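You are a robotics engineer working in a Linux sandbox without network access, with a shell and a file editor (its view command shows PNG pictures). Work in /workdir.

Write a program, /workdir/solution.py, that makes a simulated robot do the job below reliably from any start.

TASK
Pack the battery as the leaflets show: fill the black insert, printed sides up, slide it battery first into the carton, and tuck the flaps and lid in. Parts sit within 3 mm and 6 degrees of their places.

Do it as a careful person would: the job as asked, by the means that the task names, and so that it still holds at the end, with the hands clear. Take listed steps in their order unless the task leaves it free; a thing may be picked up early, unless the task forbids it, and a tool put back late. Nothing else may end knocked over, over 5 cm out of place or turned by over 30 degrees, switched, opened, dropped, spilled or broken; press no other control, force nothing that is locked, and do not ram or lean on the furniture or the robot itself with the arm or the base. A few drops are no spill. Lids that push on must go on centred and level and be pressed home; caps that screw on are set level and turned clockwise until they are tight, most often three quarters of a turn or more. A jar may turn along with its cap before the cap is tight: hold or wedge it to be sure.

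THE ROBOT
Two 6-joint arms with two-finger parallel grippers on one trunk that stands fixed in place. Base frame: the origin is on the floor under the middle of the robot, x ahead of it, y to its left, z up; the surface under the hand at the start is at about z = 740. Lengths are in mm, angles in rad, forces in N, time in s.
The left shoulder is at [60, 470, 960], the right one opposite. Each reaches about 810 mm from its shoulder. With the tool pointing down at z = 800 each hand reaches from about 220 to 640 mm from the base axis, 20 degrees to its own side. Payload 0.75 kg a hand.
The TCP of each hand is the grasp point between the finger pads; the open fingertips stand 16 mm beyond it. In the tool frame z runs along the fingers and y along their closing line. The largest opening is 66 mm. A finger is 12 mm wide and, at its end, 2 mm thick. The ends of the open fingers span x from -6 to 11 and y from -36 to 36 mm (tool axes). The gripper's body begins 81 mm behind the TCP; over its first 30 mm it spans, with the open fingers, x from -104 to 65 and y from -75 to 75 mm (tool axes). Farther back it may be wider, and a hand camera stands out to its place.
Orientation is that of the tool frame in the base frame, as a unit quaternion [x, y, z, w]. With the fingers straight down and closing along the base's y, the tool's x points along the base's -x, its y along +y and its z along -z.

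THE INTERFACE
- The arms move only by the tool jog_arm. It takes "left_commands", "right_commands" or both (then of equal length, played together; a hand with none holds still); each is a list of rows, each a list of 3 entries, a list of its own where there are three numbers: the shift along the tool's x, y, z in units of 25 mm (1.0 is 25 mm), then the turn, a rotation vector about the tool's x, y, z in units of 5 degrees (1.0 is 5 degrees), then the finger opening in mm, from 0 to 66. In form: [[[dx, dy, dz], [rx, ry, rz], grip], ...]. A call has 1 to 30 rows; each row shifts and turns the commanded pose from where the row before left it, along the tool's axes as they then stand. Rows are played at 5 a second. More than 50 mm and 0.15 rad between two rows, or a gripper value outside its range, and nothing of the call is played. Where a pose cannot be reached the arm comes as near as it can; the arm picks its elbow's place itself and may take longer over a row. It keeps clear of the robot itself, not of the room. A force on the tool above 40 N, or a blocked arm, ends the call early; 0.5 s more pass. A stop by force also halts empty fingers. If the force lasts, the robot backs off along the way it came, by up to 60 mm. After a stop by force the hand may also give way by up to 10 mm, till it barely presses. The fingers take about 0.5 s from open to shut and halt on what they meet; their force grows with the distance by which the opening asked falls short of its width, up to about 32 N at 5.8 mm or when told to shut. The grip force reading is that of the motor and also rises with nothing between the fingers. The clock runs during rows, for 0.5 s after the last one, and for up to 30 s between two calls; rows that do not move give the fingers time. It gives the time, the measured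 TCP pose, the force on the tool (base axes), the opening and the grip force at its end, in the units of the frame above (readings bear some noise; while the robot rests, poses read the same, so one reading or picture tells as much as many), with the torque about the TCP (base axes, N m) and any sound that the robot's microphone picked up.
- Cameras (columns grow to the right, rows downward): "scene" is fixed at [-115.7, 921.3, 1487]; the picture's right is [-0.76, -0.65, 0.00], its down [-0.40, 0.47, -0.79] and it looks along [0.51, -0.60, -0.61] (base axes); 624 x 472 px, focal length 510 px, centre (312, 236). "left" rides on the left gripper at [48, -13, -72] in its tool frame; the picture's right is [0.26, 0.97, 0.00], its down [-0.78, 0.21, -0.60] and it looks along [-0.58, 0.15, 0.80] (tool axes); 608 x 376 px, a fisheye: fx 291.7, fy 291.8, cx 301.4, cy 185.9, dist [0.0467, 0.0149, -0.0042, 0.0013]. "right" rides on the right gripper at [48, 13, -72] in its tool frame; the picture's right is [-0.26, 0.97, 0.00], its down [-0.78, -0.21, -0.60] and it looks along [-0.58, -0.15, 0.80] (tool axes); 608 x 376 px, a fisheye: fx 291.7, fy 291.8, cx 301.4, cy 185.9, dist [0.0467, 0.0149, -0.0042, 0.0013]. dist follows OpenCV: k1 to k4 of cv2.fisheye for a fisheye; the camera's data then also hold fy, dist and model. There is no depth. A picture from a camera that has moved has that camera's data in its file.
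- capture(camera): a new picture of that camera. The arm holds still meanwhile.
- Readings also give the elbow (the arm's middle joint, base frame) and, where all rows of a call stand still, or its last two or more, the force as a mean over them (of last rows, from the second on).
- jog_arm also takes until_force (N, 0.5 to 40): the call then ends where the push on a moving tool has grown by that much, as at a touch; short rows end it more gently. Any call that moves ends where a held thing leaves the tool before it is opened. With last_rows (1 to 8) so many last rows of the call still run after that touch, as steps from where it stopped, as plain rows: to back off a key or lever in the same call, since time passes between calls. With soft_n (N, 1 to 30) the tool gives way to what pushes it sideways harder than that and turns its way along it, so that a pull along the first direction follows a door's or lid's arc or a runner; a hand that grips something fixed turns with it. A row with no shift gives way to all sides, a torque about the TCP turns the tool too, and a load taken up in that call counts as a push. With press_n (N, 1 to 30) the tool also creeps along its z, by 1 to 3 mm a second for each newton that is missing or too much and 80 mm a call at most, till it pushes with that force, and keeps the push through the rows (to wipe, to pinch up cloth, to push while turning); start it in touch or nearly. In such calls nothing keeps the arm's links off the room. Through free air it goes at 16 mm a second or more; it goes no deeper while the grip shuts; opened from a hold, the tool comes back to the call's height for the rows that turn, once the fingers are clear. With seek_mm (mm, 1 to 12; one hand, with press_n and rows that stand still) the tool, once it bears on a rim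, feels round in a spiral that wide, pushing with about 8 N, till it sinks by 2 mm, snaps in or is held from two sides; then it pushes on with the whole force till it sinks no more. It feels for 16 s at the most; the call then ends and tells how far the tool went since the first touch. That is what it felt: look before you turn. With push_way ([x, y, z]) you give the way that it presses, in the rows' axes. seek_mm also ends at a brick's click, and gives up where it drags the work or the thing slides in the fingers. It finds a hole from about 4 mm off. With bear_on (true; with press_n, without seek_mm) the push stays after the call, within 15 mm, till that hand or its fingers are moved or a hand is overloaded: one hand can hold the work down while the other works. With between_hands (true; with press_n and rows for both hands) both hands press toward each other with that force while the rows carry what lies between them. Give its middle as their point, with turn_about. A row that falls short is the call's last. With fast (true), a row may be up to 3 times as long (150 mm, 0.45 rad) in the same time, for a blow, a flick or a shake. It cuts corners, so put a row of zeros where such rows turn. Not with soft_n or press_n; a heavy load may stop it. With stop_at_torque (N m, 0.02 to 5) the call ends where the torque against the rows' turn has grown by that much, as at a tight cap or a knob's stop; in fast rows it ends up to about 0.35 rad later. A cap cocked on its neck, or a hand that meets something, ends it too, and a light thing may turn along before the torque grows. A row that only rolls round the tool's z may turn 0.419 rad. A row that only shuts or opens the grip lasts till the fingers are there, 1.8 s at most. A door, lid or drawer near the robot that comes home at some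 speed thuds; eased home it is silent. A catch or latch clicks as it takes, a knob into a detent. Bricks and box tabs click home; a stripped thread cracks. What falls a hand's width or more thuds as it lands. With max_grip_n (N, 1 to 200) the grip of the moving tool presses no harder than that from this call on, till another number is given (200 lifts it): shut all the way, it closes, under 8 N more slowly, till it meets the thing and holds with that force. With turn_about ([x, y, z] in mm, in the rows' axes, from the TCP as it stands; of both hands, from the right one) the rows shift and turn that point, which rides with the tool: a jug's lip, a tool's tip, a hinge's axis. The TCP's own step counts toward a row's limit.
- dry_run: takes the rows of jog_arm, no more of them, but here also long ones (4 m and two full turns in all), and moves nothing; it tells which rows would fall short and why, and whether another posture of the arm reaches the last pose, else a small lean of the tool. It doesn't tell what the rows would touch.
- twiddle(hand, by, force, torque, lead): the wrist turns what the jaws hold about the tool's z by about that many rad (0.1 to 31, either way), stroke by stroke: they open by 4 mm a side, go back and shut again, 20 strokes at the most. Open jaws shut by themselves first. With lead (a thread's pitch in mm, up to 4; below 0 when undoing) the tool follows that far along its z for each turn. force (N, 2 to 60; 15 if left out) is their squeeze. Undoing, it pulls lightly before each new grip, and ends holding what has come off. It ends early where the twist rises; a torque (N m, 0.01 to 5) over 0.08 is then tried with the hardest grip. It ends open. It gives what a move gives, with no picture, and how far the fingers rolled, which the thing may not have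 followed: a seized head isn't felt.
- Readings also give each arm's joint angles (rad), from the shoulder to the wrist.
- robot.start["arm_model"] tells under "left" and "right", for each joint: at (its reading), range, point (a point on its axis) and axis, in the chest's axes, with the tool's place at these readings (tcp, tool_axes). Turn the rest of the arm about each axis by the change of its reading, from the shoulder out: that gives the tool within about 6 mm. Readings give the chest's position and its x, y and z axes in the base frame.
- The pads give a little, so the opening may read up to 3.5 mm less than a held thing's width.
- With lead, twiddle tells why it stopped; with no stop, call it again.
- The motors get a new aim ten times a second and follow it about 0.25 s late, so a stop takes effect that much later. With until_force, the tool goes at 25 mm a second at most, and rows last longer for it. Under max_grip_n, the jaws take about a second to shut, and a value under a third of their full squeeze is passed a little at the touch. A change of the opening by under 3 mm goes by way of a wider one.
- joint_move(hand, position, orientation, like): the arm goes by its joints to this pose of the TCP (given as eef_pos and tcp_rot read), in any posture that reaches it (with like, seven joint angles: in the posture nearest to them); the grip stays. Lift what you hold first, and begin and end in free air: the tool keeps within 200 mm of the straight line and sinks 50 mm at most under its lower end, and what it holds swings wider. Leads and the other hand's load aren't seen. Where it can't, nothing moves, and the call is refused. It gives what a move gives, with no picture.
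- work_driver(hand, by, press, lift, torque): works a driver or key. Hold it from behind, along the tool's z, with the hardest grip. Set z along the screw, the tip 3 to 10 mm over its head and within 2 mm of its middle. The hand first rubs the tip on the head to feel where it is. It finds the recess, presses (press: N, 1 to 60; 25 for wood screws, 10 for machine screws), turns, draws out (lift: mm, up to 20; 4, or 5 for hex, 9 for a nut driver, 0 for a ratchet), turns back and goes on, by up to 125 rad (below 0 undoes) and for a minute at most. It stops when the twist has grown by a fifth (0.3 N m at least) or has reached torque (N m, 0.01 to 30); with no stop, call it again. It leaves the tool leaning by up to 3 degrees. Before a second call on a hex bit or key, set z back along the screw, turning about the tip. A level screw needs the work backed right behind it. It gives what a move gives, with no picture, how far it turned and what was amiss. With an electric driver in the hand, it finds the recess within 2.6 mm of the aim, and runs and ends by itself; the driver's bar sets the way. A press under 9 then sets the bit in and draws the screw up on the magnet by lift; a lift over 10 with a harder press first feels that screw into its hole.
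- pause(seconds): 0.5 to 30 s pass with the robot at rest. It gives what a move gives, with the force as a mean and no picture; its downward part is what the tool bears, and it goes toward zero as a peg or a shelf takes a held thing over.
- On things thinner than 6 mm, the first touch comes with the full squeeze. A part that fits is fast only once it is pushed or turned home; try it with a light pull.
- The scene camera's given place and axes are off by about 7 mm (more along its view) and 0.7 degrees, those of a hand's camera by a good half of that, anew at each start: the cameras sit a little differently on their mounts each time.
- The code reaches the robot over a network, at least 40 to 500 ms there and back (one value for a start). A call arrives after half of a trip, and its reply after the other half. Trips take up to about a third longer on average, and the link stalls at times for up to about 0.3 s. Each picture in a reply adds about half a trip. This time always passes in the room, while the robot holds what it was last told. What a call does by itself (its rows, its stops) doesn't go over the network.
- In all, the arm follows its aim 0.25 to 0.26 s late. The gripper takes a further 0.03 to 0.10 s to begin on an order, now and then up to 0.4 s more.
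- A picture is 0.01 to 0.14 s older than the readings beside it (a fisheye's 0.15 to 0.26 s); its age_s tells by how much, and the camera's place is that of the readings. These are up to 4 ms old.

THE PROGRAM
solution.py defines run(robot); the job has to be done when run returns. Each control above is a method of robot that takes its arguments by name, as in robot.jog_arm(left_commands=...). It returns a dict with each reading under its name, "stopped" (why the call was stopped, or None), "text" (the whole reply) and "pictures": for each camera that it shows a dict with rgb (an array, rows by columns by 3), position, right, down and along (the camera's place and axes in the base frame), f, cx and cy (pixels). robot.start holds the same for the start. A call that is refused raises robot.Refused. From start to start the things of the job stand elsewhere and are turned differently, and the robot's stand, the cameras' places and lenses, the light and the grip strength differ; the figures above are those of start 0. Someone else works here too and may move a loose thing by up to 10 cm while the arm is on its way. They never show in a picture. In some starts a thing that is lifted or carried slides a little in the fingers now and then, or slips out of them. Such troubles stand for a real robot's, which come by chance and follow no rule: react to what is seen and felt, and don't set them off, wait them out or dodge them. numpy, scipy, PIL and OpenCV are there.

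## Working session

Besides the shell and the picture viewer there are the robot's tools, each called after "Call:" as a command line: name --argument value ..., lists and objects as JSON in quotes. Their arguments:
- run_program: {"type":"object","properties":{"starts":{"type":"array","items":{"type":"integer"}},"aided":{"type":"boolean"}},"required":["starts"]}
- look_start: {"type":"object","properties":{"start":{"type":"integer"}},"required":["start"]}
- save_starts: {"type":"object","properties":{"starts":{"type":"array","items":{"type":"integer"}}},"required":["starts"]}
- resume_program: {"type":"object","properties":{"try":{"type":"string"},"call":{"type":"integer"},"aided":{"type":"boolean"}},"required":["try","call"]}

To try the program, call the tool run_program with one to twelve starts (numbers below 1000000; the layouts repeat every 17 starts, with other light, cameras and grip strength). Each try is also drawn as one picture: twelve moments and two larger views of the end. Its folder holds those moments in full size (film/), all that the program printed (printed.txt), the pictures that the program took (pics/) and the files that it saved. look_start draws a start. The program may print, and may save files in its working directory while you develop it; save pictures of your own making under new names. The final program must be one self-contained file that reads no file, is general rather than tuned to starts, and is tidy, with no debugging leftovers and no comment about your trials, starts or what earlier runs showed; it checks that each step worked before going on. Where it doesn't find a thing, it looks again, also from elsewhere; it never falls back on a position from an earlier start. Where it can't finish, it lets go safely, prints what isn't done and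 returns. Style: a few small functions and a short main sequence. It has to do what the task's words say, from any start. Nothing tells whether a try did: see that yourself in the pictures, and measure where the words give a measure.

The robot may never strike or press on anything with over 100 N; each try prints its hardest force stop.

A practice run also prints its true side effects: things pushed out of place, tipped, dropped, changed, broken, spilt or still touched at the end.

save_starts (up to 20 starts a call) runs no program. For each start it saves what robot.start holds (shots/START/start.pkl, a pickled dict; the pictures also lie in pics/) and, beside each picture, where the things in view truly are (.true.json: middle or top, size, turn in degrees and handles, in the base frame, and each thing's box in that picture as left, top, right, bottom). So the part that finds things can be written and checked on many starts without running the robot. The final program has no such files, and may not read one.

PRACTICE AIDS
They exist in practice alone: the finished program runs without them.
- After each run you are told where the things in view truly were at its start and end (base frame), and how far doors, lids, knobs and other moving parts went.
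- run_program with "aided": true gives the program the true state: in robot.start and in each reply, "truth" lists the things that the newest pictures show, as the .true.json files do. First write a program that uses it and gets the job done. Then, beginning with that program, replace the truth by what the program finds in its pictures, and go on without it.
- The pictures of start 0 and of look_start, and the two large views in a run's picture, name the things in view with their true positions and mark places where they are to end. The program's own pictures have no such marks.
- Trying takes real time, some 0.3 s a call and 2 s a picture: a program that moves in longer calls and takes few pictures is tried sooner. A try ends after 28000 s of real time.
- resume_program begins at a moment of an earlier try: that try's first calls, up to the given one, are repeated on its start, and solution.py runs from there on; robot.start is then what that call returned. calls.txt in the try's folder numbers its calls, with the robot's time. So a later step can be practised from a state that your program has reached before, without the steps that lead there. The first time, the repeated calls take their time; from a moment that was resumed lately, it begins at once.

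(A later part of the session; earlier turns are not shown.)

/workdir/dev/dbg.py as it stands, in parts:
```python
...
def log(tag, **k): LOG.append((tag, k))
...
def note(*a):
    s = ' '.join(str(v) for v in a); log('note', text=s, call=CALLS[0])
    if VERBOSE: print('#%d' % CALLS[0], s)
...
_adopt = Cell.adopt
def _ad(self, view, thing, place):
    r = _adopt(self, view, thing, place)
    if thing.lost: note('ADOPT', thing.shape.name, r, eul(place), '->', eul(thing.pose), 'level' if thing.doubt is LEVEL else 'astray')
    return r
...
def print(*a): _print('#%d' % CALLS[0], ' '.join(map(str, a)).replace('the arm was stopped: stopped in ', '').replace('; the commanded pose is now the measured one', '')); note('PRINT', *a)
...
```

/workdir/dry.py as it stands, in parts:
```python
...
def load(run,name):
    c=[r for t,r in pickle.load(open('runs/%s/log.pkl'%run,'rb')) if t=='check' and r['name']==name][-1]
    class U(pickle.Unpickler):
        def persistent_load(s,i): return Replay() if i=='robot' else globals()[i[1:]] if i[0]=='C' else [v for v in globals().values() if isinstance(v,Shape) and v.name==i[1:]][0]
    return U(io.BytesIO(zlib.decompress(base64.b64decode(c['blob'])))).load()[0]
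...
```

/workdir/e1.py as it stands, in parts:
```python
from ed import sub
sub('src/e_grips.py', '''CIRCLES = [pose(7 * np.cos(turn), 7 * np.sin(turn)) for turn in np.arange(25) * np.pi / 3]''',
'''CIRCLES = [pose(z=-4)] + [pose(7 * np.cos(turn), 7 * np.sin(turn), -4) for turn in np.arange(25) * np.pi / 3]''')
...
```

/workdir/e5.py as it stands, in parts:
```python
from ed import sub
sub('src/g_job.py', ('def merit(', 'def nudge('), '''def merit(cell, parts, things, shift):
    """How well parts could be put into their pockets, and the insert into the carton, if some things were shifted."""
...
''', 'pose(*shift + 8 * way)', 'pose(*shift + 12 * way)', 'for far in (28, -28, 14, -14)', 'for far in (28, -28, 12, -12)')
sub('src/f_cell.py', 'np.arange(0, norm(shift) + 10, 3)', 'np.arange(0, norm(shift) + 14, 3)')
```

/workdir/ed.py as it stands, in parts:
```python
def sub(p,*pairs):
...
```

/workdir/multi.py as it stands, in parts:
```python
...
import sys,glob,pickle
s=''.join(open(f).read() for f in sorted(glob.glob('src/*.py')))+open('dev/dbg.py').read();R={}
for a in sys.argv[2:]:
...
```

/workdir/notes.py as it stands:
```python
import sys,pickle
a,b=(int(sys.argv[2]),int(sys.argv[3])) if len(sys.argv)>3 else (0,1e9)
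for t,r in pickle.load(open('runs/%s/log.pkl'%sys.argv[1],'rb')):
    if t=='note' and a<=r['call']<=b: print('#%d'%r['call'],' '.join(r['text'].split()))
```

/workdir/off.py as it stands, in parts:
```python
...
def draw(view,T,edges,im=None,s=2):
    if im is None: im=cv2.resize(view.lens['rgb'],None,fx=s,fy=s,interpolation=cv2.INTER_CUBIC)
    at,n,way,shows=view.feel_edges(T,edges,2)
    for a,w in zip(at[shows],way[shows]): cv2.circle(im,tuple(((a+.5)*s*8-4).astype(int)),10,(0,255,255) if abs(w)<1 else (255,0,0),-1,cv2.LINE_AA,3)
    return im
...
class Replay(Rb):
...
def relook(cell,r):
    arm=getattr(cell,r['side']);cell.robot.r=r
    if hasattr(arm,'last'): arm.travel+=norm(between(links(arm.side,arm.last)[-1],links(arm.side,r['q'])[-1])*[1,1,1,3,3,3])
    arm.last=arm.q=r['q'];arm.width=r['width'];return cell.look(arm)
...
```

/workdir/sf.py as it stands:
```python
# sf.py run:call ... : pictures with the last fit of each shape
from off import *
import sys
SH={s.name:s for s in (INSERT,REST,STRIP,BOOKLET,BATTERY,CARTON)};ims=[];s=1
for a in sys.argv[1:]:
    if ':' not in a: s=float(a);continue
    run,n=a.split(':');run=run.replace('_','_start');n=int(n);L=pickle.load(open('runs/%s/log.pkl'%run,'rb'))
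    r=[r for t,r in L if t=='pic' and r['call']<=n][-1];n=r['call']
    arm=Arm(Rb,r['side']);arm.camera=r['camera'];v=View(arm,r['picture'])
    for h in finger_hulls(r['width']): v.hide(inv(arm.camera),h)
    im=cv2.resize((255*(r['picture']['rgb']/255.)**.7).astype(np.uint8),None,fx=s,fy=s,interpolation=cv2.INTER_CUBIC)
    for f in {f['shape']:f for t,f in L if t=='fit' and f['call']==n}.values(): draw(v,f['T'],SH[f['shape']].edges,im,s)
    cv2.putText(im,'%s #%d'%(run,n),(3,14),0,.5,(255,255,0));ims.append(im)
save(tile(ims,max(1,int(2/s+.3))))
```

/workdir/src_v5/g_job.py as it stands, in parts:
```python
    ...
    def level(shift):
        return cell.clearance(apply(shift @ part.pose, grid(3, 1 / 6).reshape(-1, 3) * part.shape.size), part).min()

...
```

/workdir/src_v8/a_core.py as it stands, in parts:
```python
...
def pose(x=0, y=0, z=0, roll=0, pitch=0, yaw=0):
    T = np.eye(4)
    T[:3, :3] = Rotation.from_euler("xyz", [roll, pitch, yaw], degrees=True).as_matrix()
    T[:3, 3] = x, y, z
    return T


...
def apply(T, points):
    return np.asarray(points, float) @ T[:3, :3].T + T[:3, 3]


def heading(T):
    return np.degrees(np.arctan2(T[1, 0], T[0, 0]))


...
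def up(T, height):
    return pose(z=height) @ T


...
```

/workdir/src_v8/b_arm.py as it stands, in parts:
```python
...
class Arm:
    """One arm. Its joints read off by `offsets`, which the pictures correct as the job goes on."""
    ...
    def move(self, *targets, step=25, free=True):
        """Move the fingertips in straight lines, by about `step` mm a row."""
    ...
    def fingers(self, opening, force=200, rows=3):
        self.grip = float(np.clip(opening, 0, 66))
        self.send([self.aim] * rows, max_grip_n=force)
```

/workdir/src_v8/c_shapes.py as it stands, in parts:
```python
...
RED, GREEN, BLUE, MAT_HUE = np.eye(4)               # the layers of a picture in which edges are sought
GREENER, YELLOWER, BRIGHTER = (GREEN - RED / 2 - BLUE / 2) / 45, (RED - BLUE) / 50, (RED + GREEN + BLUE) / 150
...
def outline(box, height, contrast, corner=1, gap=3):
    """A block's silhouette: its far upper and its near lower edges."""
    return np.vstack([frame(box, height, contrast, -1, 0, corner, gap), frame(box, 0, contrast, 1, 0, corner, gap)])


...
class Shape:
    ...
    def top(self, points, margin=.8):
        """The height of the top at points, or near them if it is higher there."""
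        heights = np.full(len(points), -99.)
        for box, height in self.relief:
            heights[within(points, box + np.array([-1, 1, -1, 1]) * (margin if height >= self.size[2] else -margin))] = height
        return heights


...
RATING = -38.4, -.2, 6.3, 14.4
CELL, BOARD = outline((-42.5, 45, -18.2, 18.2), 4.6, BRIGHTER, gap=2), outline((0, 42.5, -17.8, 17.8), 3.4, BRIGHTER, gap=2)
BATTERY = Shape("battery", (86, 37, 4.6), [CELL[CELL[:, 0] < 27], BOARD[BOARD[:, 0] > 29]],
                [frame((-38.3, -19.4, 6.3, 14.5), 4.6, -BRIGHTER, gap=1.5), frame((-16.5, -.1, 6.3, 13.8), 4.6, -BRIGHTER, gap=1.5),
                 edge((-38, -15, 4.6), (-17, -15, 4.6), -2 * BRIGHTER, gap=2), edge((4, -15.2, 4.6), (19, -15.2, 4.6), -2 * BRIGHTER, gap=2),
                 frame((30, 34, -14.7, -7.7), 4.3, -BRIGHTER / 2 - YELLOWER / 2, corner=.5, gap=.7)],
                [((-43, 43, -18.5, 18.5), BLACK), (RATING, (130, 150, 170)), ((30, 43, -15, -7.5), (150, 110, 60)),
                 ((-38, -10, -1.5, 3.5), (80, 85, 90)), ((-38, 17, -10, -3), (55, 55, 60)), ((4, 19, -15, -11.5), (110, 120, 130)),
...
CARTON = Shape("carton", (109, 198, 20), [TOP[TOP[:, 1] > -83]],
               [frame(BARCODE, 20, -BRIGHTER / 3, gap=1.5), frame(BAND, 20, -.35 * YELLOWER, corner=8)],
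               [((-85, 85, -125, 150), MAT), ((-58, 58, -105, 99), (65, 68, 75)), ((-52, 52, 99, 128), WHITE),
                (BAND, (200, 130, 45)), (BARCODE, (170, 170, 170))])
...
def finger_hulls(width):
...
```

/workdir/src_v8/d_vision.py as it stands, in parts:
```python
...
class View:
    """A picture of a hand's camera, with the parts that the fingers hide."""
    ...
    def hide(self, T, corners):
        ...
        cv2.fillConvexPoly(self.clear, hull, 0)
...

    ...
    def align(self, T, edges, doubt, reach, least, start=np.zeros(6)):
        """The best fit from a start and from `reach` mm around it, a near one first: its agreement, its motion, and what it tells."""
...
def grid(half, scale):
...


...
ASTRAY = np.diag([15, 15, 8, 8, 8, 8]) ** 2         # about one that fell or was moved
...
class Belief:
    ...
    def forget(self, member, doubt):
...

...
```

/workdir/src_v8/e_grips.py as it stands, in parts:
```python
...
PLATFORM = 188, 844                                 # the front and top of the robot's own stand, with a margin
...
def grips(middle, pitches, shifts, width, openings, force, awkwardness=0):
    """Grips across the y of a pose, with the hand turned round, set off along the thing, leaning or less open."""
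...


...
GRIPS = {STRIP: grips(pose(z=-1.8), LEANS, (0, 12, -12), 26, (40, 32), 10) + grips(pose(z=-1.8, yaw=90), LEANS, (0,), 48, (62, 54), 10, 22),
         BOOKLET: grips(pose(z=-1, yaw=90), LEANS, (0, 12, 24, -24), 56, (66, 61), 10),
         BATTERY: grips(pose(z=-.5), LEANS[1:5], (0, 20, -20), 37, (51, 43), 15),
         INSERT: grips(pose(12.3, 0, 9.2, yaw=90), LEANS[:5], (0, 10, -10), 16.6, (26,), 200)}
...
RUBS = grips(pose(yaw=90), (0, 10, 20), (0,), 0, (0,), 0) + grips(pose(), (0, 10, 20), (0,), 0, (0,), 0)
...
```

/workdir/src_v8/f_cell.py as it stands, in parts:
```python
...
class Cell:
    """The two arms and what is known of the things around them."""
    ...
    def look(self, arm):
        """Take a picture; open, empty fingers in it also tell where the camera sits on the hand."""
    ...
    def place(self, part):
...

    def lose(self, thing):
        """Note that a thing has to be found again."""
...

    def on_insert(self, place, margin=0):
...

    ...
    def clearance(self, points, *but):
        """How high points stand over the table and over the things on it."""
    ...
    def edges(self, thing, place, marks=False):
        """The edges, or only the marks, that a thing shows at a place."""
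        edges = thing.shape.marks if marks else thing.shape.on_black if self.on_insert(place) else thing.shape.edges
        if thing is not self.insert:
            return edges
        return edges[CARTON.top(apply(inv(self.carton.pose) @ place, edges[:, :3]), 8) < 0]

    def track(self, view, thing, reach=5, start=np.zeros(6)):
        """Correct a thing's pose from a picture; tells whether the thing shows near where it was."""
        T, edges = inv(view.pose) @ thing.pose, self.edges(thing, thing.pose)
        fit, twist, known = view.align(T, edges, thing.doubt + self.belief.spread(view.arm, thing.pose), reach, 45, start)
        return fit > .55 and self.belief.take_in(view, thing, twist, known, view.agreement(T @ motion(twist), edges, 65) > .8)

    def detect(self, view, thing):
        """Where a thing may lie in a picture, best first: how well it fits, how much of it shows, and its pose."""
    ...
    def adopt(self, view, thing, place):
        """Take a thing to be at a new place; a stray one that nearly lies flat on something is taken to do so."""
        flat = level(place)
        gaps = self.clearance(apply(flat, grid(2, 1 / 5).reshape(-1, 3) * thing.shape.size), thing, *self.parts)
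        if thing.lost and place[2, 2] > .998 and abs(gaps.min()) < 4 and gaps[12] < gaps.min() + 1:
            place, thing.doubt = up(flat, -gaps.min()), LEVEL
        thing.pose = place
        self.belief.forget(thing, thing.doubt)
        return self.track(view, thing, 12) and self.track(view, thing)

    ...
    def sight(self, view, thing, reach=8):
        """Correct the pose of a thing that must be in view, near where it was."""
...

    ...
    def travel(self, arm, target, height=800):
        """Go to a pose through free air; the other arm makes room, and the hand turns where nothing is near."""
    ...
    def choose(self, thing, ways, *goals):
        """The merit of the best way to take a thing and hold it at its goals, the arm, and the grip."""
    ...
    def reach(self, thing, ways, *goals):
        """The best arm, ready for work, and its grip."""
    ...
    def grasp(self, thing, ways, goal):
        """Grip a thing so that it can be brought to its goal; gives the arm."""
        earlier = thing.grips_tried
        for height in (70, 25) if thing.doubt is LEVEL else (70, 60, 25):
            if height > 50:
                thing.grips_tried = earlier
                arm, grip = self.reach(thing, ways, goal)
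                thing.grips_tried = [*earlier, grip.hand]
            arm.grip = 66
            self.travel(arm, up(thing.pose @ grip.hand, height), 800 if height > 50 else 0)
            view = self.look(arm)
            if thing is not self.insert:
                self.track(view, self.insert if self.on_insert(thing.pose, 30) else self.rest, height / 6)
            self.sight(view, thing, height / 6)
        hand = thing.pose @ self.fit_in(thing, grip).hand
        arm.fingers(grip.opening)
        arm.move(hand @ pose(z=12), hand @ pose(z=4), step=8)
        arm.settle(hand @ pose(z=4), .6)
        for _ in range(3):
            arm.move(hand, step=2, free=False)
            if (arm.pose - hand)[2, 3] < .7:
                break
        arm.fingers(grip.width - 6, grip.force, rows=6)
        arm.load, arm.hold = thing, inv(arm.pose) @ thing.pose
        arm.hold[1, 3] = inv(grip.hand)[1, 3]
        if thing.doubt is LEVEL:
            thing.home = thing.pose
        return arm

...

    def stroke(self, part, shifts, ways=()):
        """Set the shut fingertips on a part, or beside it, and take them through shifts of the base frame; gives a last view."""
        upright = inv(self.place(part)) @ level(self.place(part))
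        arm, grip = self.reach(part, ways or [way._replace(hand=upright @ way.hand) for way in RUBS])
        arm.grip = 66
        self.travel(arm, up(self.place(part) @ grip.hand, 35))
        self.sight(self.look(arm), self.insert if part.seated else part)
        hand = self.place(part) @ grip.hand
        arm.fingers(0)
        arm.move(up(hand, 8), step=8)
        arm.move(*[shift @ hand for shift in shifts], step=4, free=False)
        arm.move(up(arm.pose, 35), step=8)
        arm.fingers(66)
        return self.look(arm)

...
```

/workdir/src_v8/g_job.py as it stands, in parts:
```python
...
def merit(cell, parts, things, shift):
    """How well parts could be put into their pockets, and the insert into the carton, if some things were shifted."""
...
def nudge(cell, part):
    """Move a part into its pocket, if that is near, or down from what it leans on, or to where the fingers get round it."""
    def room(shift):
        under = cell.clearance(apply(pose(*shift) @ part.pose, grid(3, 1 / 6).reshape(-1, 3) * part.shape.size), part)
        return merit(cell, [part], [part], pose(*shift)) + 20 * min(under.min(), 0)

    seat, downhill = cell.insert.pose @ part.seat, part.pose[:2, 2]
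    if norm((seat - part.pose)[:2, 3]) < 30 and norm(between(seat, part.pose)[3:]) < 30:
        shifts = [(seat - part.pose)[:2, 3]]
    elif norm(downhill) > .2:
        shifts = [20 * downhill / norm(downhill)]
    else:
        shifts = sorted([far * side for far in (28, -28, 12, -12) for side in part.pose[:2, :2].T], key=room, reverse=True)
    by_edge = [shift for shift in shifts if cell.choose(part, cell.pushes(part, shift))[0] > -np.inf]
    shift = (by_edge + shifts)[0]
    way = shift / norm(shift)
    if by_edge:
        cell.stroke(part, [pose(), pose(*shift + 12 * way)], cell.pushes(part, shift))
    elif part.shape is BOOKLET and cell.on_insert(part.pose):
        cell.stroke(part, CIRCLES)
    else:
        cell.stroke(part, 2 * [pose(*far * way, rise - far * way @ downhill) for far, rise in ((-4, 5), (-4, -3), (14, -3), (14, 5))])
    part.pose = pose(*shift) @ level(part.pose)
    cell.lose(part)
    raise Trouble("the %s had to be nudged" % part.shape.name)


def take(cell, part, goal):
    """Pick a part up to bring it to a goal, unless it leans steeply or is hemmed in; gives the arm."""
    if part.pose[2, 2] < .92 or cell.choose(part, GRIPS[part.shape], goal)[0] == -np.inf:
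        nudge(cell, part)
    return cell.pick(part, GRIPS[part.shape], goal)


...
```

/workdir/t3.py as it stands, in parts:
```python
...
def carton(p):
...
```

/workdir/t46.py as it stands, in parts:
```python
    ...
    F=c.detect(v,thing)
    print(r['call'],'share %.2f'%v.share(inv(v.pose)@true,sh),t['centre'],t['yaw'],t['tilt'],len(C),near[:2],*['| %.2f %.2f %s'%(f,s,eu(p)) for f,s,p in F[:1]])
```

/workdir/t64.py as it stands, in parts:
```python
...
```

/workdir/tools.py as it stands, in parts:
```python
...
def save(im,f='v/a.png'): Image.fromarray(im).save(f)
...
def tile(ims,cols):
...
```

View /workdir/v/a.png

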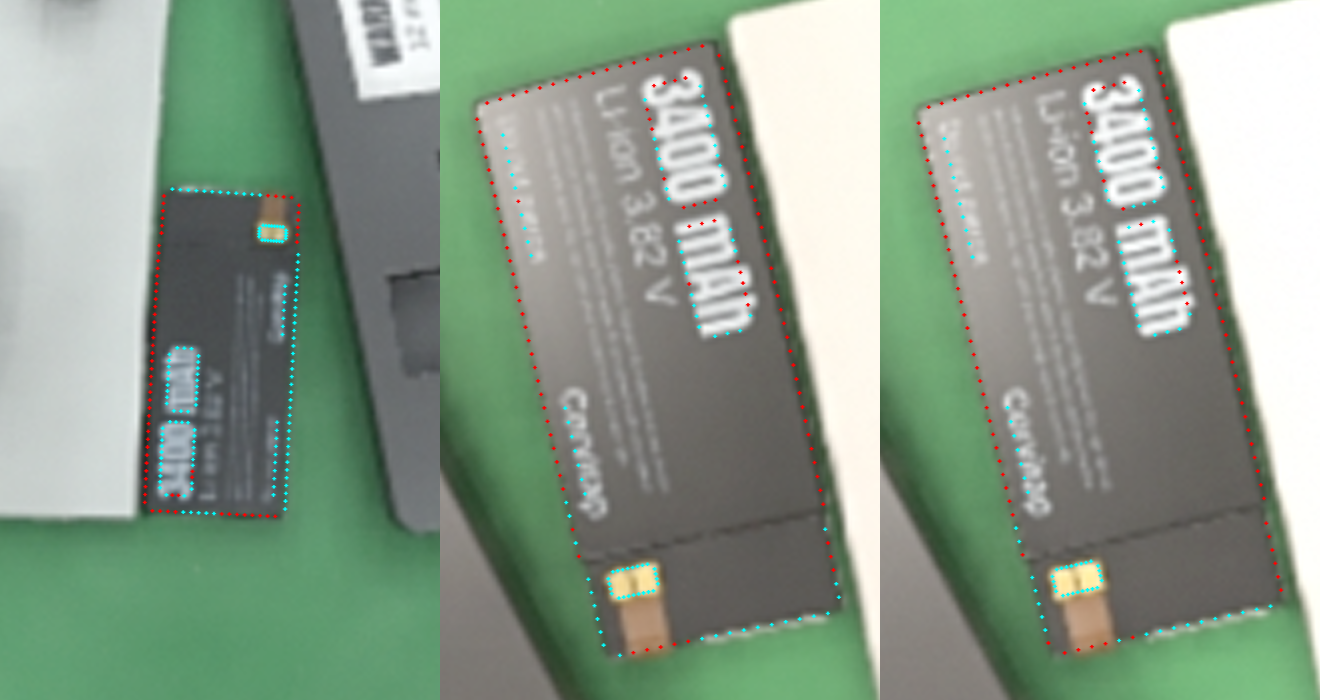

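```bash
cd /workdir && cat > t65.py <<'E'
# battery on its pedestal: agreement and pose against the rest, for the present model
from off import *
import sys
E=[]
for d in sorted(glob.glob('runs/07[7-9]*/log.pkl')+glob.glob('runs/080*/log.pkl')):
    L=pickle.load(open(d,'rb'))
    for t,r in L:
        if t=='pic': pic=r
        if t=='fit' and r['shape']=='battery' and r['ok'] and pic['width']>60 and abs((pic['hand']@pic['camera']@r['T'])[2,3]-761)<4:
            tr=[x for x in pic['truth'] or [] if x['name']=='replacement battery']
            if E and E[-1][0]==(d,pic['call']): continue
            arm=Arm(Rb,pic['side']);arm.camera=pic['camera'];v=View(arm,pic['picture'])
            for h in finger_hulls(pic['width']): v.hide(inv(arm.camera),h)
            fit,tw,_=v.align(r['T'],BATTERY.edges,np.diag([15,15,3,.5,.5,8])**2,5,45,np.array([1.5,-1,1,0,0,1.]))
            E.append(((d,pic['call']),norm(r['T'][:3,3]),fit,tw))
for a,b in((0,125),(125,190),(190,999)):
    S=[e for e in E if a<e[1]<=b];tw=np.array([e[3] for e in S])
    print(len(S),'fit pct',np.percentile([e[2] for e in S],[0,10,50]),'mean',tw.mean(0),'sd',tw.std(0))
E
python3 t65.py; python3 - <<'E'
from ed import sub
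sub('src/c_shapes.py',"outline((-42.5, 45, -18.2, 18.2), 4.6, BRIGHTER, gap=2), outline((0, 42.5, -17.8, 17.8), 3.4, BRIGHTER, gap=2)","outline((-42.5, 45, -18.2, 18.2), 4.6, MAT_HUE, gap=2), outline((0, 42.5, -17.8, 17.8), 3.4, MAT_HUE, gap=2)")
E
python3 t65.py; python3 t64.py; python3 t63.py hue v | grep batt
```

```text
13 fit pct [0.91 0.91 0.92] mean [-0.   -0.01  0.07 -0.2   0.1   0.01] sd [0.   0.01 0.06 0.09 0.08 0.01]
42 fit pct [0.91 0.92 0.94] mean [-0.02 -0.02  0.29 -0.1   0.13  0.02] sd [0.03 0.03 0.23 0.09 0.11 0.01]
38 fit pct [0.62 0.65 0.87] mean [ 0.29  0.15  1.08  0.   -0.12  0.02] sd [0.29 0.15 0.9  0.04 0.11 0.06]
13 fit pct [0.9  0.91 0.92] mean [ 0.03  0.04 -0.44 -0.21  0.13  0.  ] sd [0.03 0.02 0.17 0.09 0.1  0.02]
42 fit pct [0.87 0.9  0.93] mean [ 0.05  0.05 -0.39 -0.16  0.09  0.  ] sd [0.05 0.03 0.27 0.1  0.08 0.02]
38 fit pct [0.72 0.79 0.86] mean [ 0.33  0.01  0.15  0.02 -0.01  0.05] sd [0.55 0.53 1.9  0.03 0.09 0.17]
187 0.7843137254901961 [ 0.76 -0.3   0.05  0.    0.    2.29]
192 0.7124183006535948 [ 0.73 -1.54  0.39  0.    0.   -0.38]
224 0.7320261437908496 [ 0.97 -1.33  0.28 -0.    0.   -0.36]
battery 15 found 13 | flat 5 as level 2 | tilted 8 as level 0 | err>4: 3 median 1.3
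42 062_49 281 batt z 746.0 tilt 8 | fit 0.87 1 [-1.  1.  4.] 12 
45 070_60 238 batt z 748.0 tilt 0 | fit 0.98 1 [-1.  1. -2.] 5 
66 080_2009 183 batt z 742.0 tilt 0 | fit 0.85 1 [1. 0. 7.] 12 
68 080_2009 187 batt z 742.0 tilt 0 | fit 0.92 1 [ 1.  1. 12.] 13 
```

```bash
cd /workdir && cat > t66.py <<'E'
from off import *
L=pickle.load(open('runs/080_start2015/log.pkl','rb'));ims=[]
for n in (31,35,37,39,49,59,61,63,65,67,69):
    r=[r for t,r in L if t=='pic' and r['call']==n][0]
    cell=Cell(Replay());arm=cell.left;arm.offsets=r['offsets'].copy();arm.camera=r['camera'];arm.camera_doubt=np.eye(6)*1e-4
    cell.belief.forget(arm,np.eye(6)*.006**2);cell.carton.pose=pose(320,340,770.5,yaw=180)
    view=relook(cell,r);cell.insert.pose=pose(249,-55,740,yaw=-103);cell.lose(cell.insert)
    F=cell.detect(view,cell.insert)
    print(n,r['hand'][:3,3].round(),[('%.2f %.2f'%f[:2],f[2][:3,3].round().tolist(),round(heading(f[2]))) for f in F[:2]])
    if n in(35,37,59,63): ims.append(draw(view,inv(view.pose)@F[0][2],cell.edges(cell.insert,F[0][2]),(255*(r['picture']['rgb']/255.)**.7).astype(np.uint8),1))
save(tile(ims,2))
E
python3 t66.py
```

```text
31 [246. -62. 855.] [('0.62 0.90', [221.0, -33.0, 740.0], -101), ('0.39 0.78', [261.0, -43.0, 739.0], -101)]
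35 [259. -61. 941.] [('0.65 1.00', [221.0, -32.0, 740.0], -101), ('0.57 0.45', [415.0, -55.0, 747.0], 86)]
37 [321. -39. 939.] [('0.78 0.84', [220.0, -32.0, 740.0], -101), ('0.65 0.51', [186.0, 21.0, 730.0], -12)]
39 [460.   0. 940.] [('0.63 0.61', [221.0, -33.0, 741.0], -101), ('0.58 1.00', [437.0, 31.0, 751.0], -95)]
49 [439. -59. 943.] [('0.79 0.33', [231.0, -35.0, 738.0], -101), ('0.62 1.00', [437.0, 27.0, 747.0], 85)]
59 [ 258. -102.  941.] [('0.85 0.27', [420.0, -59.0, 747.0], 86), ('0.70 1.00', [224.0, -35.0, 743.0], -101)]
61 [480. -40. 937.] [('0.71 0.43', [232.0, -39.0, 736.0], -101), ('0.57 1.00', [442.0, 38.0, 739.0], 85)]
63 [281. -22. 942.] [('0.76 1.00', [222.0, -31.0, 739.0], -101), ('0.69 0.57', [416.0, -99.0, 743.0], 85)]
65 [259. -21. 942.] [('0.68 0.57', [414.0, -99.0, 746.0], 85), ('0.68 1.00', [222.0, -32.0, 740.0], -101)]
67 [259. -59. 940.] [('0.66 0.49', [419.0, -58.0, 745.0], 88), ('0.65 1.00', [223.0, -33.0, 741.0], -101)]
69 [321. -40. 940.] [('0.83 0.86', [221.0, -31.0, 741.0], -101), ('0.67 0.53', [187.0, 22.0, 730.0], -12)]
```

View /workdir/v/a.png

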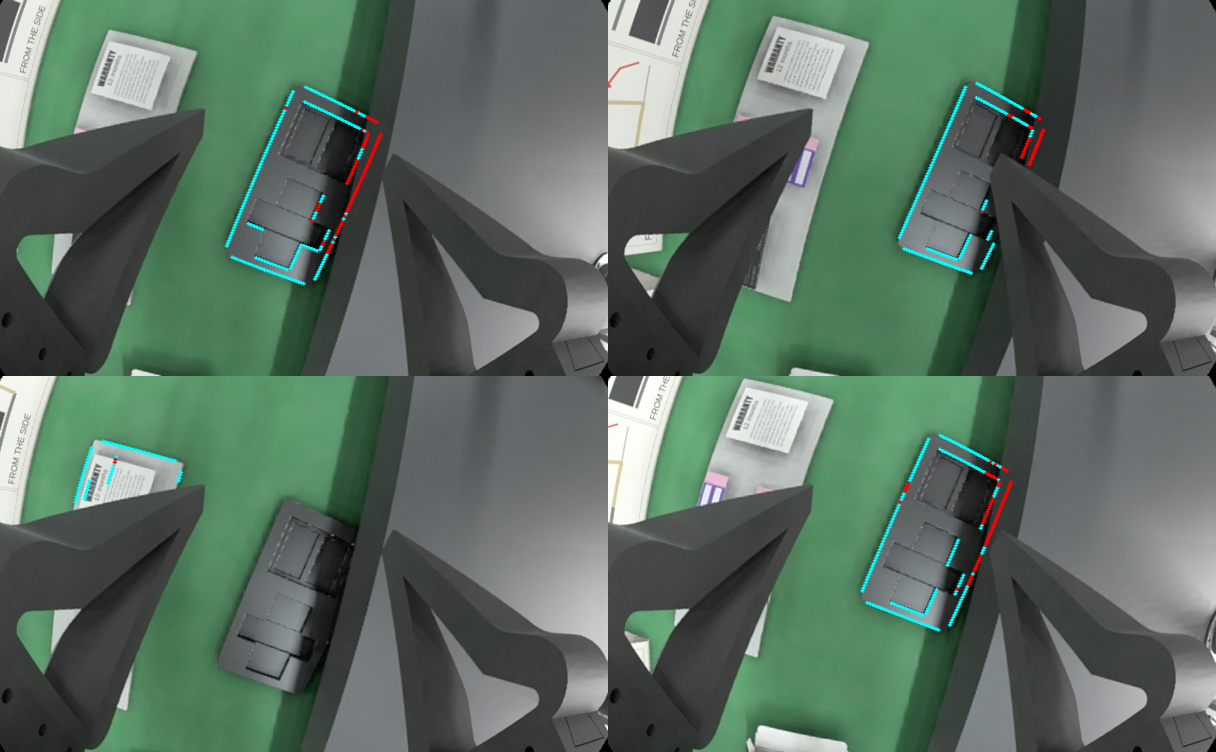

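```bash
cd /workdir && python3 - <<'E'
from ed import sub
f='src/f_cell.py'
sub(f,'''        """The edges, or only the marks, that a thing shows at a place."""
        edges = thing.shape.marks if marks else thing.shape.on_black if self.on_insert(place) else thing.shape.edges
        if thing is not self.insert:
            return edges
        return edges[CARTON.top(apply(inv(self.carton.pose) @ place, edges[:, :3]), 8) < 0]
''','''        """The edges, or only the marks, that a thing shows at a place, outside the shade of the stand and of the carton."""
        edges = thing.shape.marks if marks else thing.shape.on_black if self.on_insert(place) else thing.shape.edges
        points = apply(place, edges[:, :3])
        in_carton = (thing is self.insert) & (CARTON.top(apply(inv(self.carton.pose), points), 8) > 0)
        return edges[(points[:, 0] > PLATFORM[0] + 6) & ~in_carton]
''')
sub(f,'''        T, edges = inv(view.pose) @ thing.pose, self.edges(thing, thing.pose)
        fit,''','''        T, edges = inv(view.pose) @ thing.pose, self.edges(thing, thing.pose)
        if not len(edges):
            return False
        fit,''')
sub(f,'''a stray one that nearly lies flat on something is taken to do so''','''one that nearly lies flat on something is taken to do so''')
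sub(f,'''        if thing.lost and place[2, 2] > .998''','''        if place[2, 2] > .998''')
sub(f,'''        for _ in range(3):
            arm.move(hand, step=2, free=False)
''','''        for lower in (0, 1, 1.5):
            arm.move(up(hand, -lower), step=2, free=False)
''')
sub(f,'''    def stroke(self, part, shifts, ways=()):
        """Set the shut fingertips on a part, or beside it, and take them through shifts of the base frame; gives a last view."""
        upright = inv(self.place(part)) @ level(self.place(part))
        arm, grip = self.reach(part, ways or [way._replace(hand=upright @ way.hand) for way in RUBS])
        arm.grip = 66
        self.travel(arm, up(self.place(part) @ grip.hand, 35))
        self.sight(self.look(arm), self.insert if part.seated else part)
        hand = self.place(part) @ grip.hand
        arm.fingers(0)
''','''    def hover(self, part, ways=()):
        """See a part from close over it, or over one of these hand poses; gives the view and the hand's pose below."""
        upright = inv(self.place(part)) @ level(self.place(part))
        arm, grip = self.reach(part, ways or [way._replace(hand=upright @ way.hand) for way in RUBS])
        arm.grip = 66
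        self.travel(arm, up(self.place(part) @ grip.hand, 45))
        view = self.look(arm)
        self.track(view, self.insert if self.on_insert(self.place(part), 30) else self.rest, 8)
        self.sight(view, self.insert if part.seated else part)
        return view, self.place(part) @ grip.hand

    def stroke(self, part, shifts, ways=()):
        """Set the shut fingertips on a part, or beside it, and take them through shifts of the base frame; gives a last view."""
        view, hand = self.hover(part, ways)
        arm = view.arm
        arm.fingers(0)
''')
sub('src/e_grips.py','BATTERY: grips(pose(z=-.5)','BATTERY: grips(pose(z=-1.5)')
f='src/g_job.py'
sub(f,'''        under = cell.clearance(apply(pose(*shift) @ part.pose, grid(3, 1 / 6).reshape(-1, 3) * part.shape.size), part)
        return merit(cell, [part], [part], pose(*shift)) + 20 * min(under.min(), 0)
''','''        under = cell.clearance(apply(pose(*shift) @ part.pose, grid(3, 1 / 6).reshape(-1, 3) * part.shape.size), part)
        return min(under.min() + 2, 0)
''')
sub(f,'''        shifts = [20 * downhill / norm(downhill)]
    else:
        shifts = sorted([far * side for far in (28, -28, 12, -12) for side in part.pose[:2, :2].T], key=room, reverse=True)
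''','''        shifts = sorted([far * downhill / norm(downhill) for far in (20, 10, 4)], key=room, reverse=True)
    else:
        shifts = [far * side for far in (28, -28, 12, -12, 50, -50) for side in part.pose[:2, :2].T]
        shifts.sort(key=lambda shift: 20 * room(shift) + merit(cell, [part], [part], pose(*shift)), reverse=True)
''')
sub(f,'''    if part.pose[2, 2] < .92 or cell.choose(part, GRIPS[part.shape], goal)[0] == -np.inf:
''','''    if part.doubt is ASTRAY:
        cell.belief.forget(part, ASTRAY)
        cell.adopt(cell.hover(part)[0], part, part.pose)
    if part.pose[2, 2] < .92 or cell.choose(part, GRIPS[part.shape], goal)[0] == -np.inf:
''')
sub('dev/dbg.py',"if thing.lost: note('ADOPT'","if thing.lost or was is ASTRAY: note('ADOPT'")
sub('dev/dbg.py',"    r = _adopt(self, view, thing, place)\n","    was = thing.doubt; r = _adopt(self, view, thing, place)\n")
E
python3 t66.py | cut -c1-90; cat multi.py; cat dev/r4.py
```

```text
31 [246. -62. 855.] [('0.90 0.90', [221.0, -33.0, 740.0], -101), ('0.43 0.78', [261.0, -43
35 [259. -61. 941.] [('0.91 1.00', [221.0, -32.0, 740.0], -101), ('0.57 0.45', [415.0, -55
37 [321. -39. 939.] [('0.96 0.84', [220.0, -32.0, 740.0], -101), ('0.71 0.51', [186.0, 21.
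39 [460.   0. 940.] [('1.00 0.61', [222.0, -33.0, 741.0], -101), ('0.58 1.00', [437.0, 31.
49 [439. -59. 943.] [('0.62 1.00', [437.0, 27.0, 747.0], 85), ('0.48 1.00', [439.0, 36.0, 
59 [ 258. -102.  941.] [('0.98 1.00', [224.0, -35.0, 743.0], -101), ('0.85 0.27', [420.0, 
61 [480. -40. 937.] [('0.79 0.43', [233.0, -38.0, 736.0], -101), ('0.57 1.00', [442.0, 38.
63 [281. -22. 942.] [('0.98 1.00', [222.0, -31.0, 739.0], -101), ('0.69 0.57', [416.0, -99
65 [259. -21. 942.] [('0.88 1.00', [222.0, -33.0, 740.0], -101), ('0.68 0.57', [414.0, -99
67 [259. -59. 940.] [('0.86 1.00', [223.0, -33.0, 741.0], -101), ('0.66 0.49', [419.0, -58
69 [321. -40. 940.] [('1.00 0.86', [221.0, -32.0, 740.0], -101), ('0.72 0.53', [187.0, 22.
# multi.py main.py run:checkpoint ... -> solution.py that picks the checkpoint by the robot's time
import sys,glob,pickle
s=''.join(open(f).read() for f in sorted(glob.glob('src/*.py')))+open('dev/dbg.py').read();R={}
for a in sys.argv[2:]:
    run,name=a.split(':');run=run.replace('_','_start')
    c=[r for t,r in pickle.load(open('runs/%s/log.pkl'%run,'rb')) if t=='check' and r['name']==name][-1]
    t={int(l.split()[0]):float(l.split()[1]) for l in open('runs/%s/calls.txt'%run) if l[0].isdigit()}[c['call']]
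    R[t]=(c['call'],c['blob']);print(run,c['call'],t)
s+='RESUMES = %r\n_restore = restore\ndef restore(robot):\n    global RESUME\n    RESUME = RESUMES[min(RESUMES, key=lambda t: abs(t - robot.start["time"]))]\n    return _restore(robot)\n'%R
s+=open('dev/'+sys.argv[1]).read()
open('solution.py','w').write(s.rstrip()+'\n');compile(s,'solution.py','exec')
# fill the insert from a checkpoint, then stop
class Stop(Exception): pass
def bring_to_mouth(cell): raise Stop()
def run(robot):
    cell, = restore(robot)
    _rub = Cell.stroke
    def rub(self, *a):
        v = _rub(self, *a); contents(robot, 'stroked %d %s' % (len(a[1]), a[1][-1][:2, 3])); return v
    Cell.stroke = rub
    try: persist(cell, load_carton, 9)
    except Stop: print('filled')
    except Trouble as t: print('Not done', t)
    contents(robot, 'end')
run = guarded(run)
```

```bash
cd /workdir && python3 multi.py r4.py 080_2009:trouble1 080_2009:trouble2
```

```text
080_start2009 165 292.1
080_start2009 180 332.1
```

Call:
resume_program --try "080_start2009" --call 165 --aided true

```text
start 2009: the program ran to its end; ended at 509 s after 111 calls; force stops 0; side effects: none; picture: runs/081_start2009/film.png
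truly, at the start (base frame, mm): pocket insert middle [255.0, 59.0, 747.0], turned -95.0 degrees; replacement battery middle [392.0, 47.0, 762.0], turned -79.0 degrees; warranty booklet middle [430.0, -139.0, 761.0], turned -79.0 degrees; adhesive strip pack middle [383.0, -57.0, 761.0], turned -79.0 degrees; adhesive strip pack middle [441.0, -45.0, 761.0], turned -79.0 degrees; open battery carton middle [320.0, 340.0, 780.0], turned 180.0 degrees; dust flap middle [376.0, 232.0, 781.0], turned to 105.0 degrees (shut 0.0, open 150.0); tuck tongue middle [320.0, 216.0, 768.0], turned to 80.0 degrees (shut -20.0, open 90.0); dust flap middle [264.0, 232.0, 781.0], turned to 105.0 degrees (shut 0.0, open 150.0); carton lid middle [320.0, 231.0, 769.0], turned to 100.0 degrees (shut 0.0, open 175.0); parts rest middle [410.0, -41.0, 750.0], turned -79.0 degrees; leaflet middle [672.0, -74.0, 873.0], turned -90.0 degrees
truly, at the end (base frame, mm): pocket insert middle [266.0, -21.0, 747.0], turned -67.0 degrees; replacement battery middle [250.0, 16.0, 749.0], turned -67.0 degrees; warranty booklet middle [286.0, -67.0, 749.0], turned -68.0 degrees; open battery carton middle [320.0, 340.0, 780.0], turned 180.0 degrees; parts rest middle [417.0, -41.0, 750.0], turned -81.0 degrees; tuck tongue middle [320.0, 216.0, 768.0], turned to 80.0 degrees (shut -20.0, open 90.0); dust flap middle [264.0, 232.0, 781.0], turned to 105.0 degrees (shut 0.0, open 150.0); carton lid middle [320.0, 231.0, 769.0], turned to 100.0 degrees (shut 0.0, open 175.0); leaflet middle [655.0, 375.0, 873.0], turned -82.0 degrees; leaflet middle [672.0, -74.0, 873.0], turned -90.0 degrees; folded red t-shirt middle [370.0, 798.0, 769.0], turned -89.0 degrees; folded grey t-shirt middle [366.0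, 788.0, 749.0], turned -91.0 degrees
truly, parts that move: dust flap turns from 0 (shut) to 150 (open) degrees: 105 at the start, 105 to 105 on the way, 105 at the end; tuck tongue turns from -20 (shut) to 90 (open) degrees: 80 at the start, 80 to 80 on the way, 80 at the end; dust flap turns from 0 (shut) to 150 (open) degrees: 105 at the start, 105 to 105 on the way, 105 at the end; carton lid turns from 0 (shut) to 175 (open) degrees: 100 at the start, 100 to 100 on the way, 100 at the end; dust flap turns from 0 (shut) to 150 (open) degrees: 105 at the start, 105 to 105 on the way, 105 at the end
stroked 2 [29.31 12.83] insert [266.0, -21.0, 747.0] -67.0 0 | batt [-38.  84.   2.] y-14 t0 | book [50.  0.  9.] y-1 t0 | stri [ 50. -17.   5.] y-1 t0 | stri [52. 17.  5.] y-1 t0
#184 Trying again: the battery had to be nudged
#195 Trying again: the battery is not where it was
stroked 2 [-6.52 39.47] insert [266.0, -21.0, 747.0] -67.0 0 | batt [-69.  90.   2.] y-14 t0 | book [50.  0.  9.] y-1 t0
#220 Trying again: the battery had to be nudged
stroked 2 [-10.38  61.12] insert [266.0, -21.0, 747.0] -67.0 0 | batt [-122.  103.    2.] y-14 t0 | book [50.  0.  9.] y-1 t0
#235 Trying again: the battery had to be nudged
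#274 filled
end insert [266.0, -21.0, 747.0] -67.0 0 | batt [-40.  -0.   9.] y0 t0 | book [50.  0.  9.] y-1 t0
```

Call:
resume_program --try "080_start2009" --call 180 --aided true

```text
start 2009: the program ran to its end; ended at 800 s after 168 calls; force stops 0; side effects: none; picture: runs/082_start2009/film.png
truly, at the start (base frame, mm): pocket insert middle [255.0, 59.0, 747.0], turned -95.0 degrees; replacement battery middle [392.0, 47.0, 762.0], turned -79.0 degrees; warranty booklet middle [430.0, -139.0, 761.0], turned -79.0 degrees; adhesive strip pack middle [383.0, -57.0, 761.0], turned -79.0 degrees; adhesive strip pack middle [441.0, -45.0, 761.0], turned -79.0 degrees; open battery carton middle [320.0, 340.0, 780.0], turned 180.0 degrees; dust flap middle [376.0, 232.0, 781.0], turned to 105.0 degrees (shut 0.0, open 150.0); tuck tongue middle [320.0, 216.0, 768.0], turned to 80.0 degrees (shut -20.0, open 90.0); dust flap middle [264.0, 232.0, 781.0], turned to 105.0 degrees (shut 0.0, open 150.0); carton lid middle [320.0, 231.0, 769.0], turned to 100.0 degrees (shut 0.0, open 175.0); parts rest middle [410.0, -41.0, 750.0], turned -79.0 degrees; leaflet middle [672.0, -74.0, 873.0], turned -90.0 degrees
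truly, at the end (base frame, mm): pocket insert middle [271.0, -64.0, 747.0], turned -81.0 degrees; replacement battery middle [329.0, 46.0, 742.0], turned -81.0 degrees; warranty booklet middle [278.0, -114.0, 749.0], turned -82.0 degrees; open battery carton middle [320.0, 340.0, 780.0], turned 180.0 degrees; parts rest middle [418.0, -42.0, 750.0], turned -81.0 degrees; tuck tongue middle [320.0, 216.0, 768.0], turned to 80.0 degrees (shut -20.0, open 90.0); carton lid middle [320.0, 231.0, 769.0], turned to 100.0 degrees (shut 0.0, open 175.0); dust flap middle [264.0, 232.0, 781.0], turned to 105.0 degrees (shut 0.0, open 150.0); dust flap middle [376.0, 232.0, 781.0], turned to 105.0 degrees (shut 0.0, open 150.0); leaflet middle [655.0, 375.0, 873.0], turned -82.0 degrees; leaflet middle [672.0, -74.0, 873.0], turned -90.0 degrees; folded red t-shirt middle [370.0, 798.0, 769.0], turned -89.0 degrees; folded grey t-shirt middle [366.0, 788.0, 749.0], turned -91.0 degrees
truly, parts that move: dust flap turns from 0 (shut) to 150 (open) degrees: 105 at the start, 105 to 105 on the way, 105 at the end; tuck tongue turns from -20 (shut) to 90 (open) degrees: 80 at the start, 80 to 80 on the way, 80 at the end; dust flap turns from 0 (shut) to 150 (open) degrees: 105 at the start, 105 to 105 on the way, 105 at the end; carton lid turns from 0 (shut) to 175 (open) degrees: 100 at the start, 100 to 100 on the way, 100 at the end; dust flap turns from 0 (shut) to 150 (open) degrees: 105 at the start, 105 to 105 on the way, 105 at the end
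#191 Trying again: the battery is not where it was
#207 Trying again: the battery is not where it was
#223 Trying again: the battery is not where it was
#239 Trying again: the battery is not where it was
#257 Trying again: the battery is not where it was
#272 Trying again: the battery is not where it was
#288 Trying again: the battery is not where it was
#333 Trying again: the battery is not where it was
#346 Not done load carton (the battery is not where it was)
end insert [271.0, -64.0, 747.0] -81.0 0 | batt [-100.   74.    2.] y0 t0 | book [50. -1.  9.] y-1 t0
```

```bash
cd /workdir && python3 notes.py 081_start2009 166 236 | grep -v "fingers\|carton True\|insert True\|rest True" | cut -c1-150; echo; python3 notes.py 082_start2009 181 224 | grep -v "fingers\|carton True\|insert True" | cut -c1-150; python3 sf.py 081_2009:192 082_2009:188 082_2009:204 082_2009:220
```

```text
#166 track l insert False 0.78 185/213 [ 1.74 -17.83 -0.3 0.07 0.18 12.07]
#166 track l insert False 0.78 185/213 [ 1.74 -17.83 -0.3 0.07 0.18 12.07]
#166 track l insert False 0.78 185/213 [ 1.74 -17.83 -0.3 0.07 0.18 12.08]
#169 track l battery True 0.84 180/208 [-0.06 -0.25 0.38 -0.81 0.22 0.08]
#169 track l battery True 0.84 180/208 [-0.01 -0.04 0.07 -0.08 0.06 0.02]
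#169 ADOPT battery True [307.72 35.21 747.67 -24.22 1.54 -66.45] -> [307.63 35.23 748.13 -25.05 1.79 -66.47] astray
#171 track l battery True 0.92 182/196 [ 0.2 -0.78 0.56 -1.49 -1.54 -0.58]
#171 track l battery True 0.92 182/196 [-0. -0.05 0.09 -0.08 -0.12 -0.06]
#171 track l battery True 0.92 182/196 [-0.01 -0.06 0.09 -0.09 -0.08 -0.05]
#171 ADOPT battery True [307.29 34.84 748.92 -26.51 0.2 -66.32] -> [307.27 34.84 749.07 -26.63 0.02 -66.33] astray
#173 track l battery True 0.93 186/198 [ 0.5 2.01 -0.31 0.86 0.38 0.28]
#184 PRINT Trying again: the battery had to be nudged
#185 track l battery True 0.86 170/198 [ 0.13 -0.05 0.53 0.21 -0.52 -0.05]
#185 track l battery True 0.86 170/198 [ 0.01 -0. 0.04 0.05 -0.03 -0.01]
#185 ADOPT battery True [325.69 44.99 748.65 1.77 -8.29 -81.66] -> [325.63 44.93 749.18 2.01 -8.8 -81.73] astray
#187 track l battery True 0.69 151/208 [-1.98 2.66 -2.37 5.87 -2.99 2.35]
#187 track l battery True 0.65 151/208 [ 0.02 0.09 0.33 1.17 -0.24 0. ]
#187 track l battery True 0.68 152/208 [-0.91 -0.25 -0.9 -2.57 -1.04 0.26]
#187 ADOPT battery True [328.08 46.9 746.62 7.27 -11.93 -79.6 ] -> [327.98 47.3 746.24 6.92 -12.37 -79.52] astray
#192 track r battery False 0.76 130/149 [-1.45 0.75 10.48 10.3 8.72 -3.09]
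#195 PRINT Trying again: the battery is not where it was
#205 track l battery True 0.91 192/208 [-0.03 0.04 0.14 0.06 0.24 -0.08]
#205 track l battery True 0.91 192/208 [-0.01 0.02 0.06 0.03 0.04 -0.02]
#205 ADOPT battery True [328.48 48.38 745.48 1.42 2.82 -79.91] -> [328.52 48.42 745.63 1.48 3.07 -80. ] astray
#207 track l battery True 0.71 156/201 [ 1.04 -2.37 -4.22 -1.43 -3.71 -0.63]
#207 track l battery True 0.70 152/201 [-0.02 0.02 0.9 -0.11 -0.03 0.04]
#207 track l battery True 0.70 152/201 [ 0.04 -0.01 0.23 -0.03 0. 0. ]
#207 ADOPT battery True [326.43 47.23 741.33 0.08 -0.59 -80.67] -> [326.71 47.3 740.27 -0. 0.01 -80.62] level
#209 track l battery True 0.84 119/135 [ 0.16 -0.37 -0.47 0.07 0.03 0.4 ]
#220 PRINT Trying again: the battery had to be nudged
#221 track l battery True 0.81 177/208 [-0.7 0.25 0.46 -0.01 0.02 -0.04]
#221 track l battery True 0.81 177/208 [ 0.09 -0.01 0.37 -0.01 0.01 0.01]
#221 ADOPT battery True [320.25 78.22 743.24 -0.87 -1.75 -80.31] -> [320.4 79.01 740.23 0. 0.02 -80.36] level
#223 track l battery True 0.89 122/132 [ 0.14 -0.18 0.06 -0.02 -0.01 0.12]
#235 PRINT Trying again: the battery had to be nudged
#236 track l battery True 0.97 204/208 [-0.51 0.27 0.43 -0.01 0.01 0.03]
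#236 track l battery True 0.97 204/208 [ 0.1 -0.04 0.36 -0. 0.01 -0. ]
#236 ADOPT battery True [310.76 131.52 742.28 -0.84 -0.85 -80.16] -> [310.96 132.12 740.22 0. 0.01 -80.12] level

#181 track l parts rest True 1.00 81/81 [ 3.09 8.2 1.33 0.23 -0.06 -2.98]
#181 track l battery True 0.85 176/204 [ 0.09 -0.06 0.47 0.11 -0.51 -0.06]
#181 track l battery True 0.85 176/204 [ 0.01 -0.01 0.05 0.02 -0.06 -0.01]
#181 ADOPT battery True [326.7 43.61 747.56 1.64 -8.16 -81.8 ] -> [326.63 43.58 748.04 1.77 -8.67 -81.88] astray
#183 track l parts rest True 0.69 31/31 [ 0.82 -1.1 1.21 0.09 -0.11 -0.15]
#183 track l battery True 0.66 148/208 [-1.02 2.47 -1.38 6.45 -2.91 2.44]
#183 track l battery True 0.68 151/208 [ 0. 0.05 0.19 1.06 -0.16 0.02]
#183 track l battery True 0.68 151/208 [ 0.01 0.01 -0. -0.18 0.03 -0.02]
#183 ADOPT battery True [328.97 44.72 746.57 7.59 -11.72 -79.65] -> [328.99 44.76 746.75 8.54 -11.85 -79.66] astray
#188 track r parts rest True 1.00 75/75 [-1.28 2.98 -0.94 -0.2 0.03 0.34]
#188 track r battery False 0.66 129/154 [-2.16 0.24 6.92 5.3 7.87 -2.88]
#191 PRINT Trying again: the battery is not where it was
#192 track l parts rest True 0.96 43/43 [-5.32 0.61 -0.79 -0.06 0.05 0.68]
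#197 track l parts rest True 1.00 57/57 [-0.85 0.4 -0.2 -0.04 0.01 0.21]
#197 track l battery True 0.89 186/208 [-0.05 0.23 0.85 0.81 1.13 -0.27]
#197 track l battery True 0.89 186/208 [-0.04 0.13 0.52 0.52 0.32 -0.13]
#197 ADOPT battery True [329.25 47.8 748.48 10.07 3.48 -79.74] -> [329.33 47.81 749.5 10.97 4.72 -79.83] astray
#199 track l parts rest True 0.64 29/29 [-1.21 0.79 0.82 0.07 -0.05 0.21]
#199 track l battery True 0.75 156/208 [ 1.68 -0.76 -2.28 -1.52 -14.51 3.01]
#199 track l battery True 0.75 158/208 [-0.01 0.06 0.22 0.23 -0.51 0.12]
#199 track l battery True 0.75 158/208 [ 0.02 0.01 0.04 0.06 -0.03 0. ]
#199 ADOPT battery True [329.28 46.32 746.94 9.37 -9.98 -79.44] -> [329.29 46.36 747.18 9.62 -10.51 -79.41] astray
#204 track r parts rest True 1.00 78/78 [ 0.76 -1.65 -0.58 -0.24 0. -0. ]
#204 track r battery False 0.64 136/162 [-2.36 0.64 5.95 5.15 5.65 -2.51]
#207 PRINT Trying again: the battery is not where it was
#208 track l parts rest True 1.00 46/46 [-0.01 0.26 -0.8 -0.08 0.05 0.39]
#213 track l parts rest True 1.00 57/57 [-0.41 -0.05 -0.55 -0.1 0.02 0.04]
#213 track l battery True 0.88 187/208 [-0.15 0.21 1.01 0.07 1.34 -0.33]
#213 track l battery True 0.88 188/208 [-0.05 0.05 0.27 0.06 0.16 -0.07]
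#213 ADOPT battery True [329.2 47.73 746.54 9.52 4.49 -79.32] -> [329.22 47.81 747.62 9.55 5.86 -79.44] astray
#215 track l parts rest True 0.62 28/28 [ 0.27 2.51 1.57 0.13 -0.13 0.38]
#215 track l battery True 0.74 153/208 [ 1.21 -0.18 -0.58 0.95 -15.04 2.71]
#215 track l battery True 0.76 158/208 [ 0.05 0.22 0.65 0.83 0.15 -0.12]
#215 track l battery True 0.77 157/208 [ 0.01 -0.02 -0.05 0.09 -0.2 0.07]
#215 ADOPT battery True [329.35 46.69 746.85 10.45 -9.29 -79.4 ] -> [329.43 46.76 747.49 11.31 -9.22 -79.47] astray
#220 track r parts rest True 1.00 80/80 [ 1.13 0.69 -0.09 -0.18 0.08 -0.02]
#220 track r battery False 0.68 140/166 [-2.4 0.22 6.36 5.76 3.81 -2.36]
#223 PRINT Trying again: the battery is not where it was
#224 track l parts rest True 1.00 47/47 [ 0.49 0.28 -0.66 -0.07 0.04 0.28]
```

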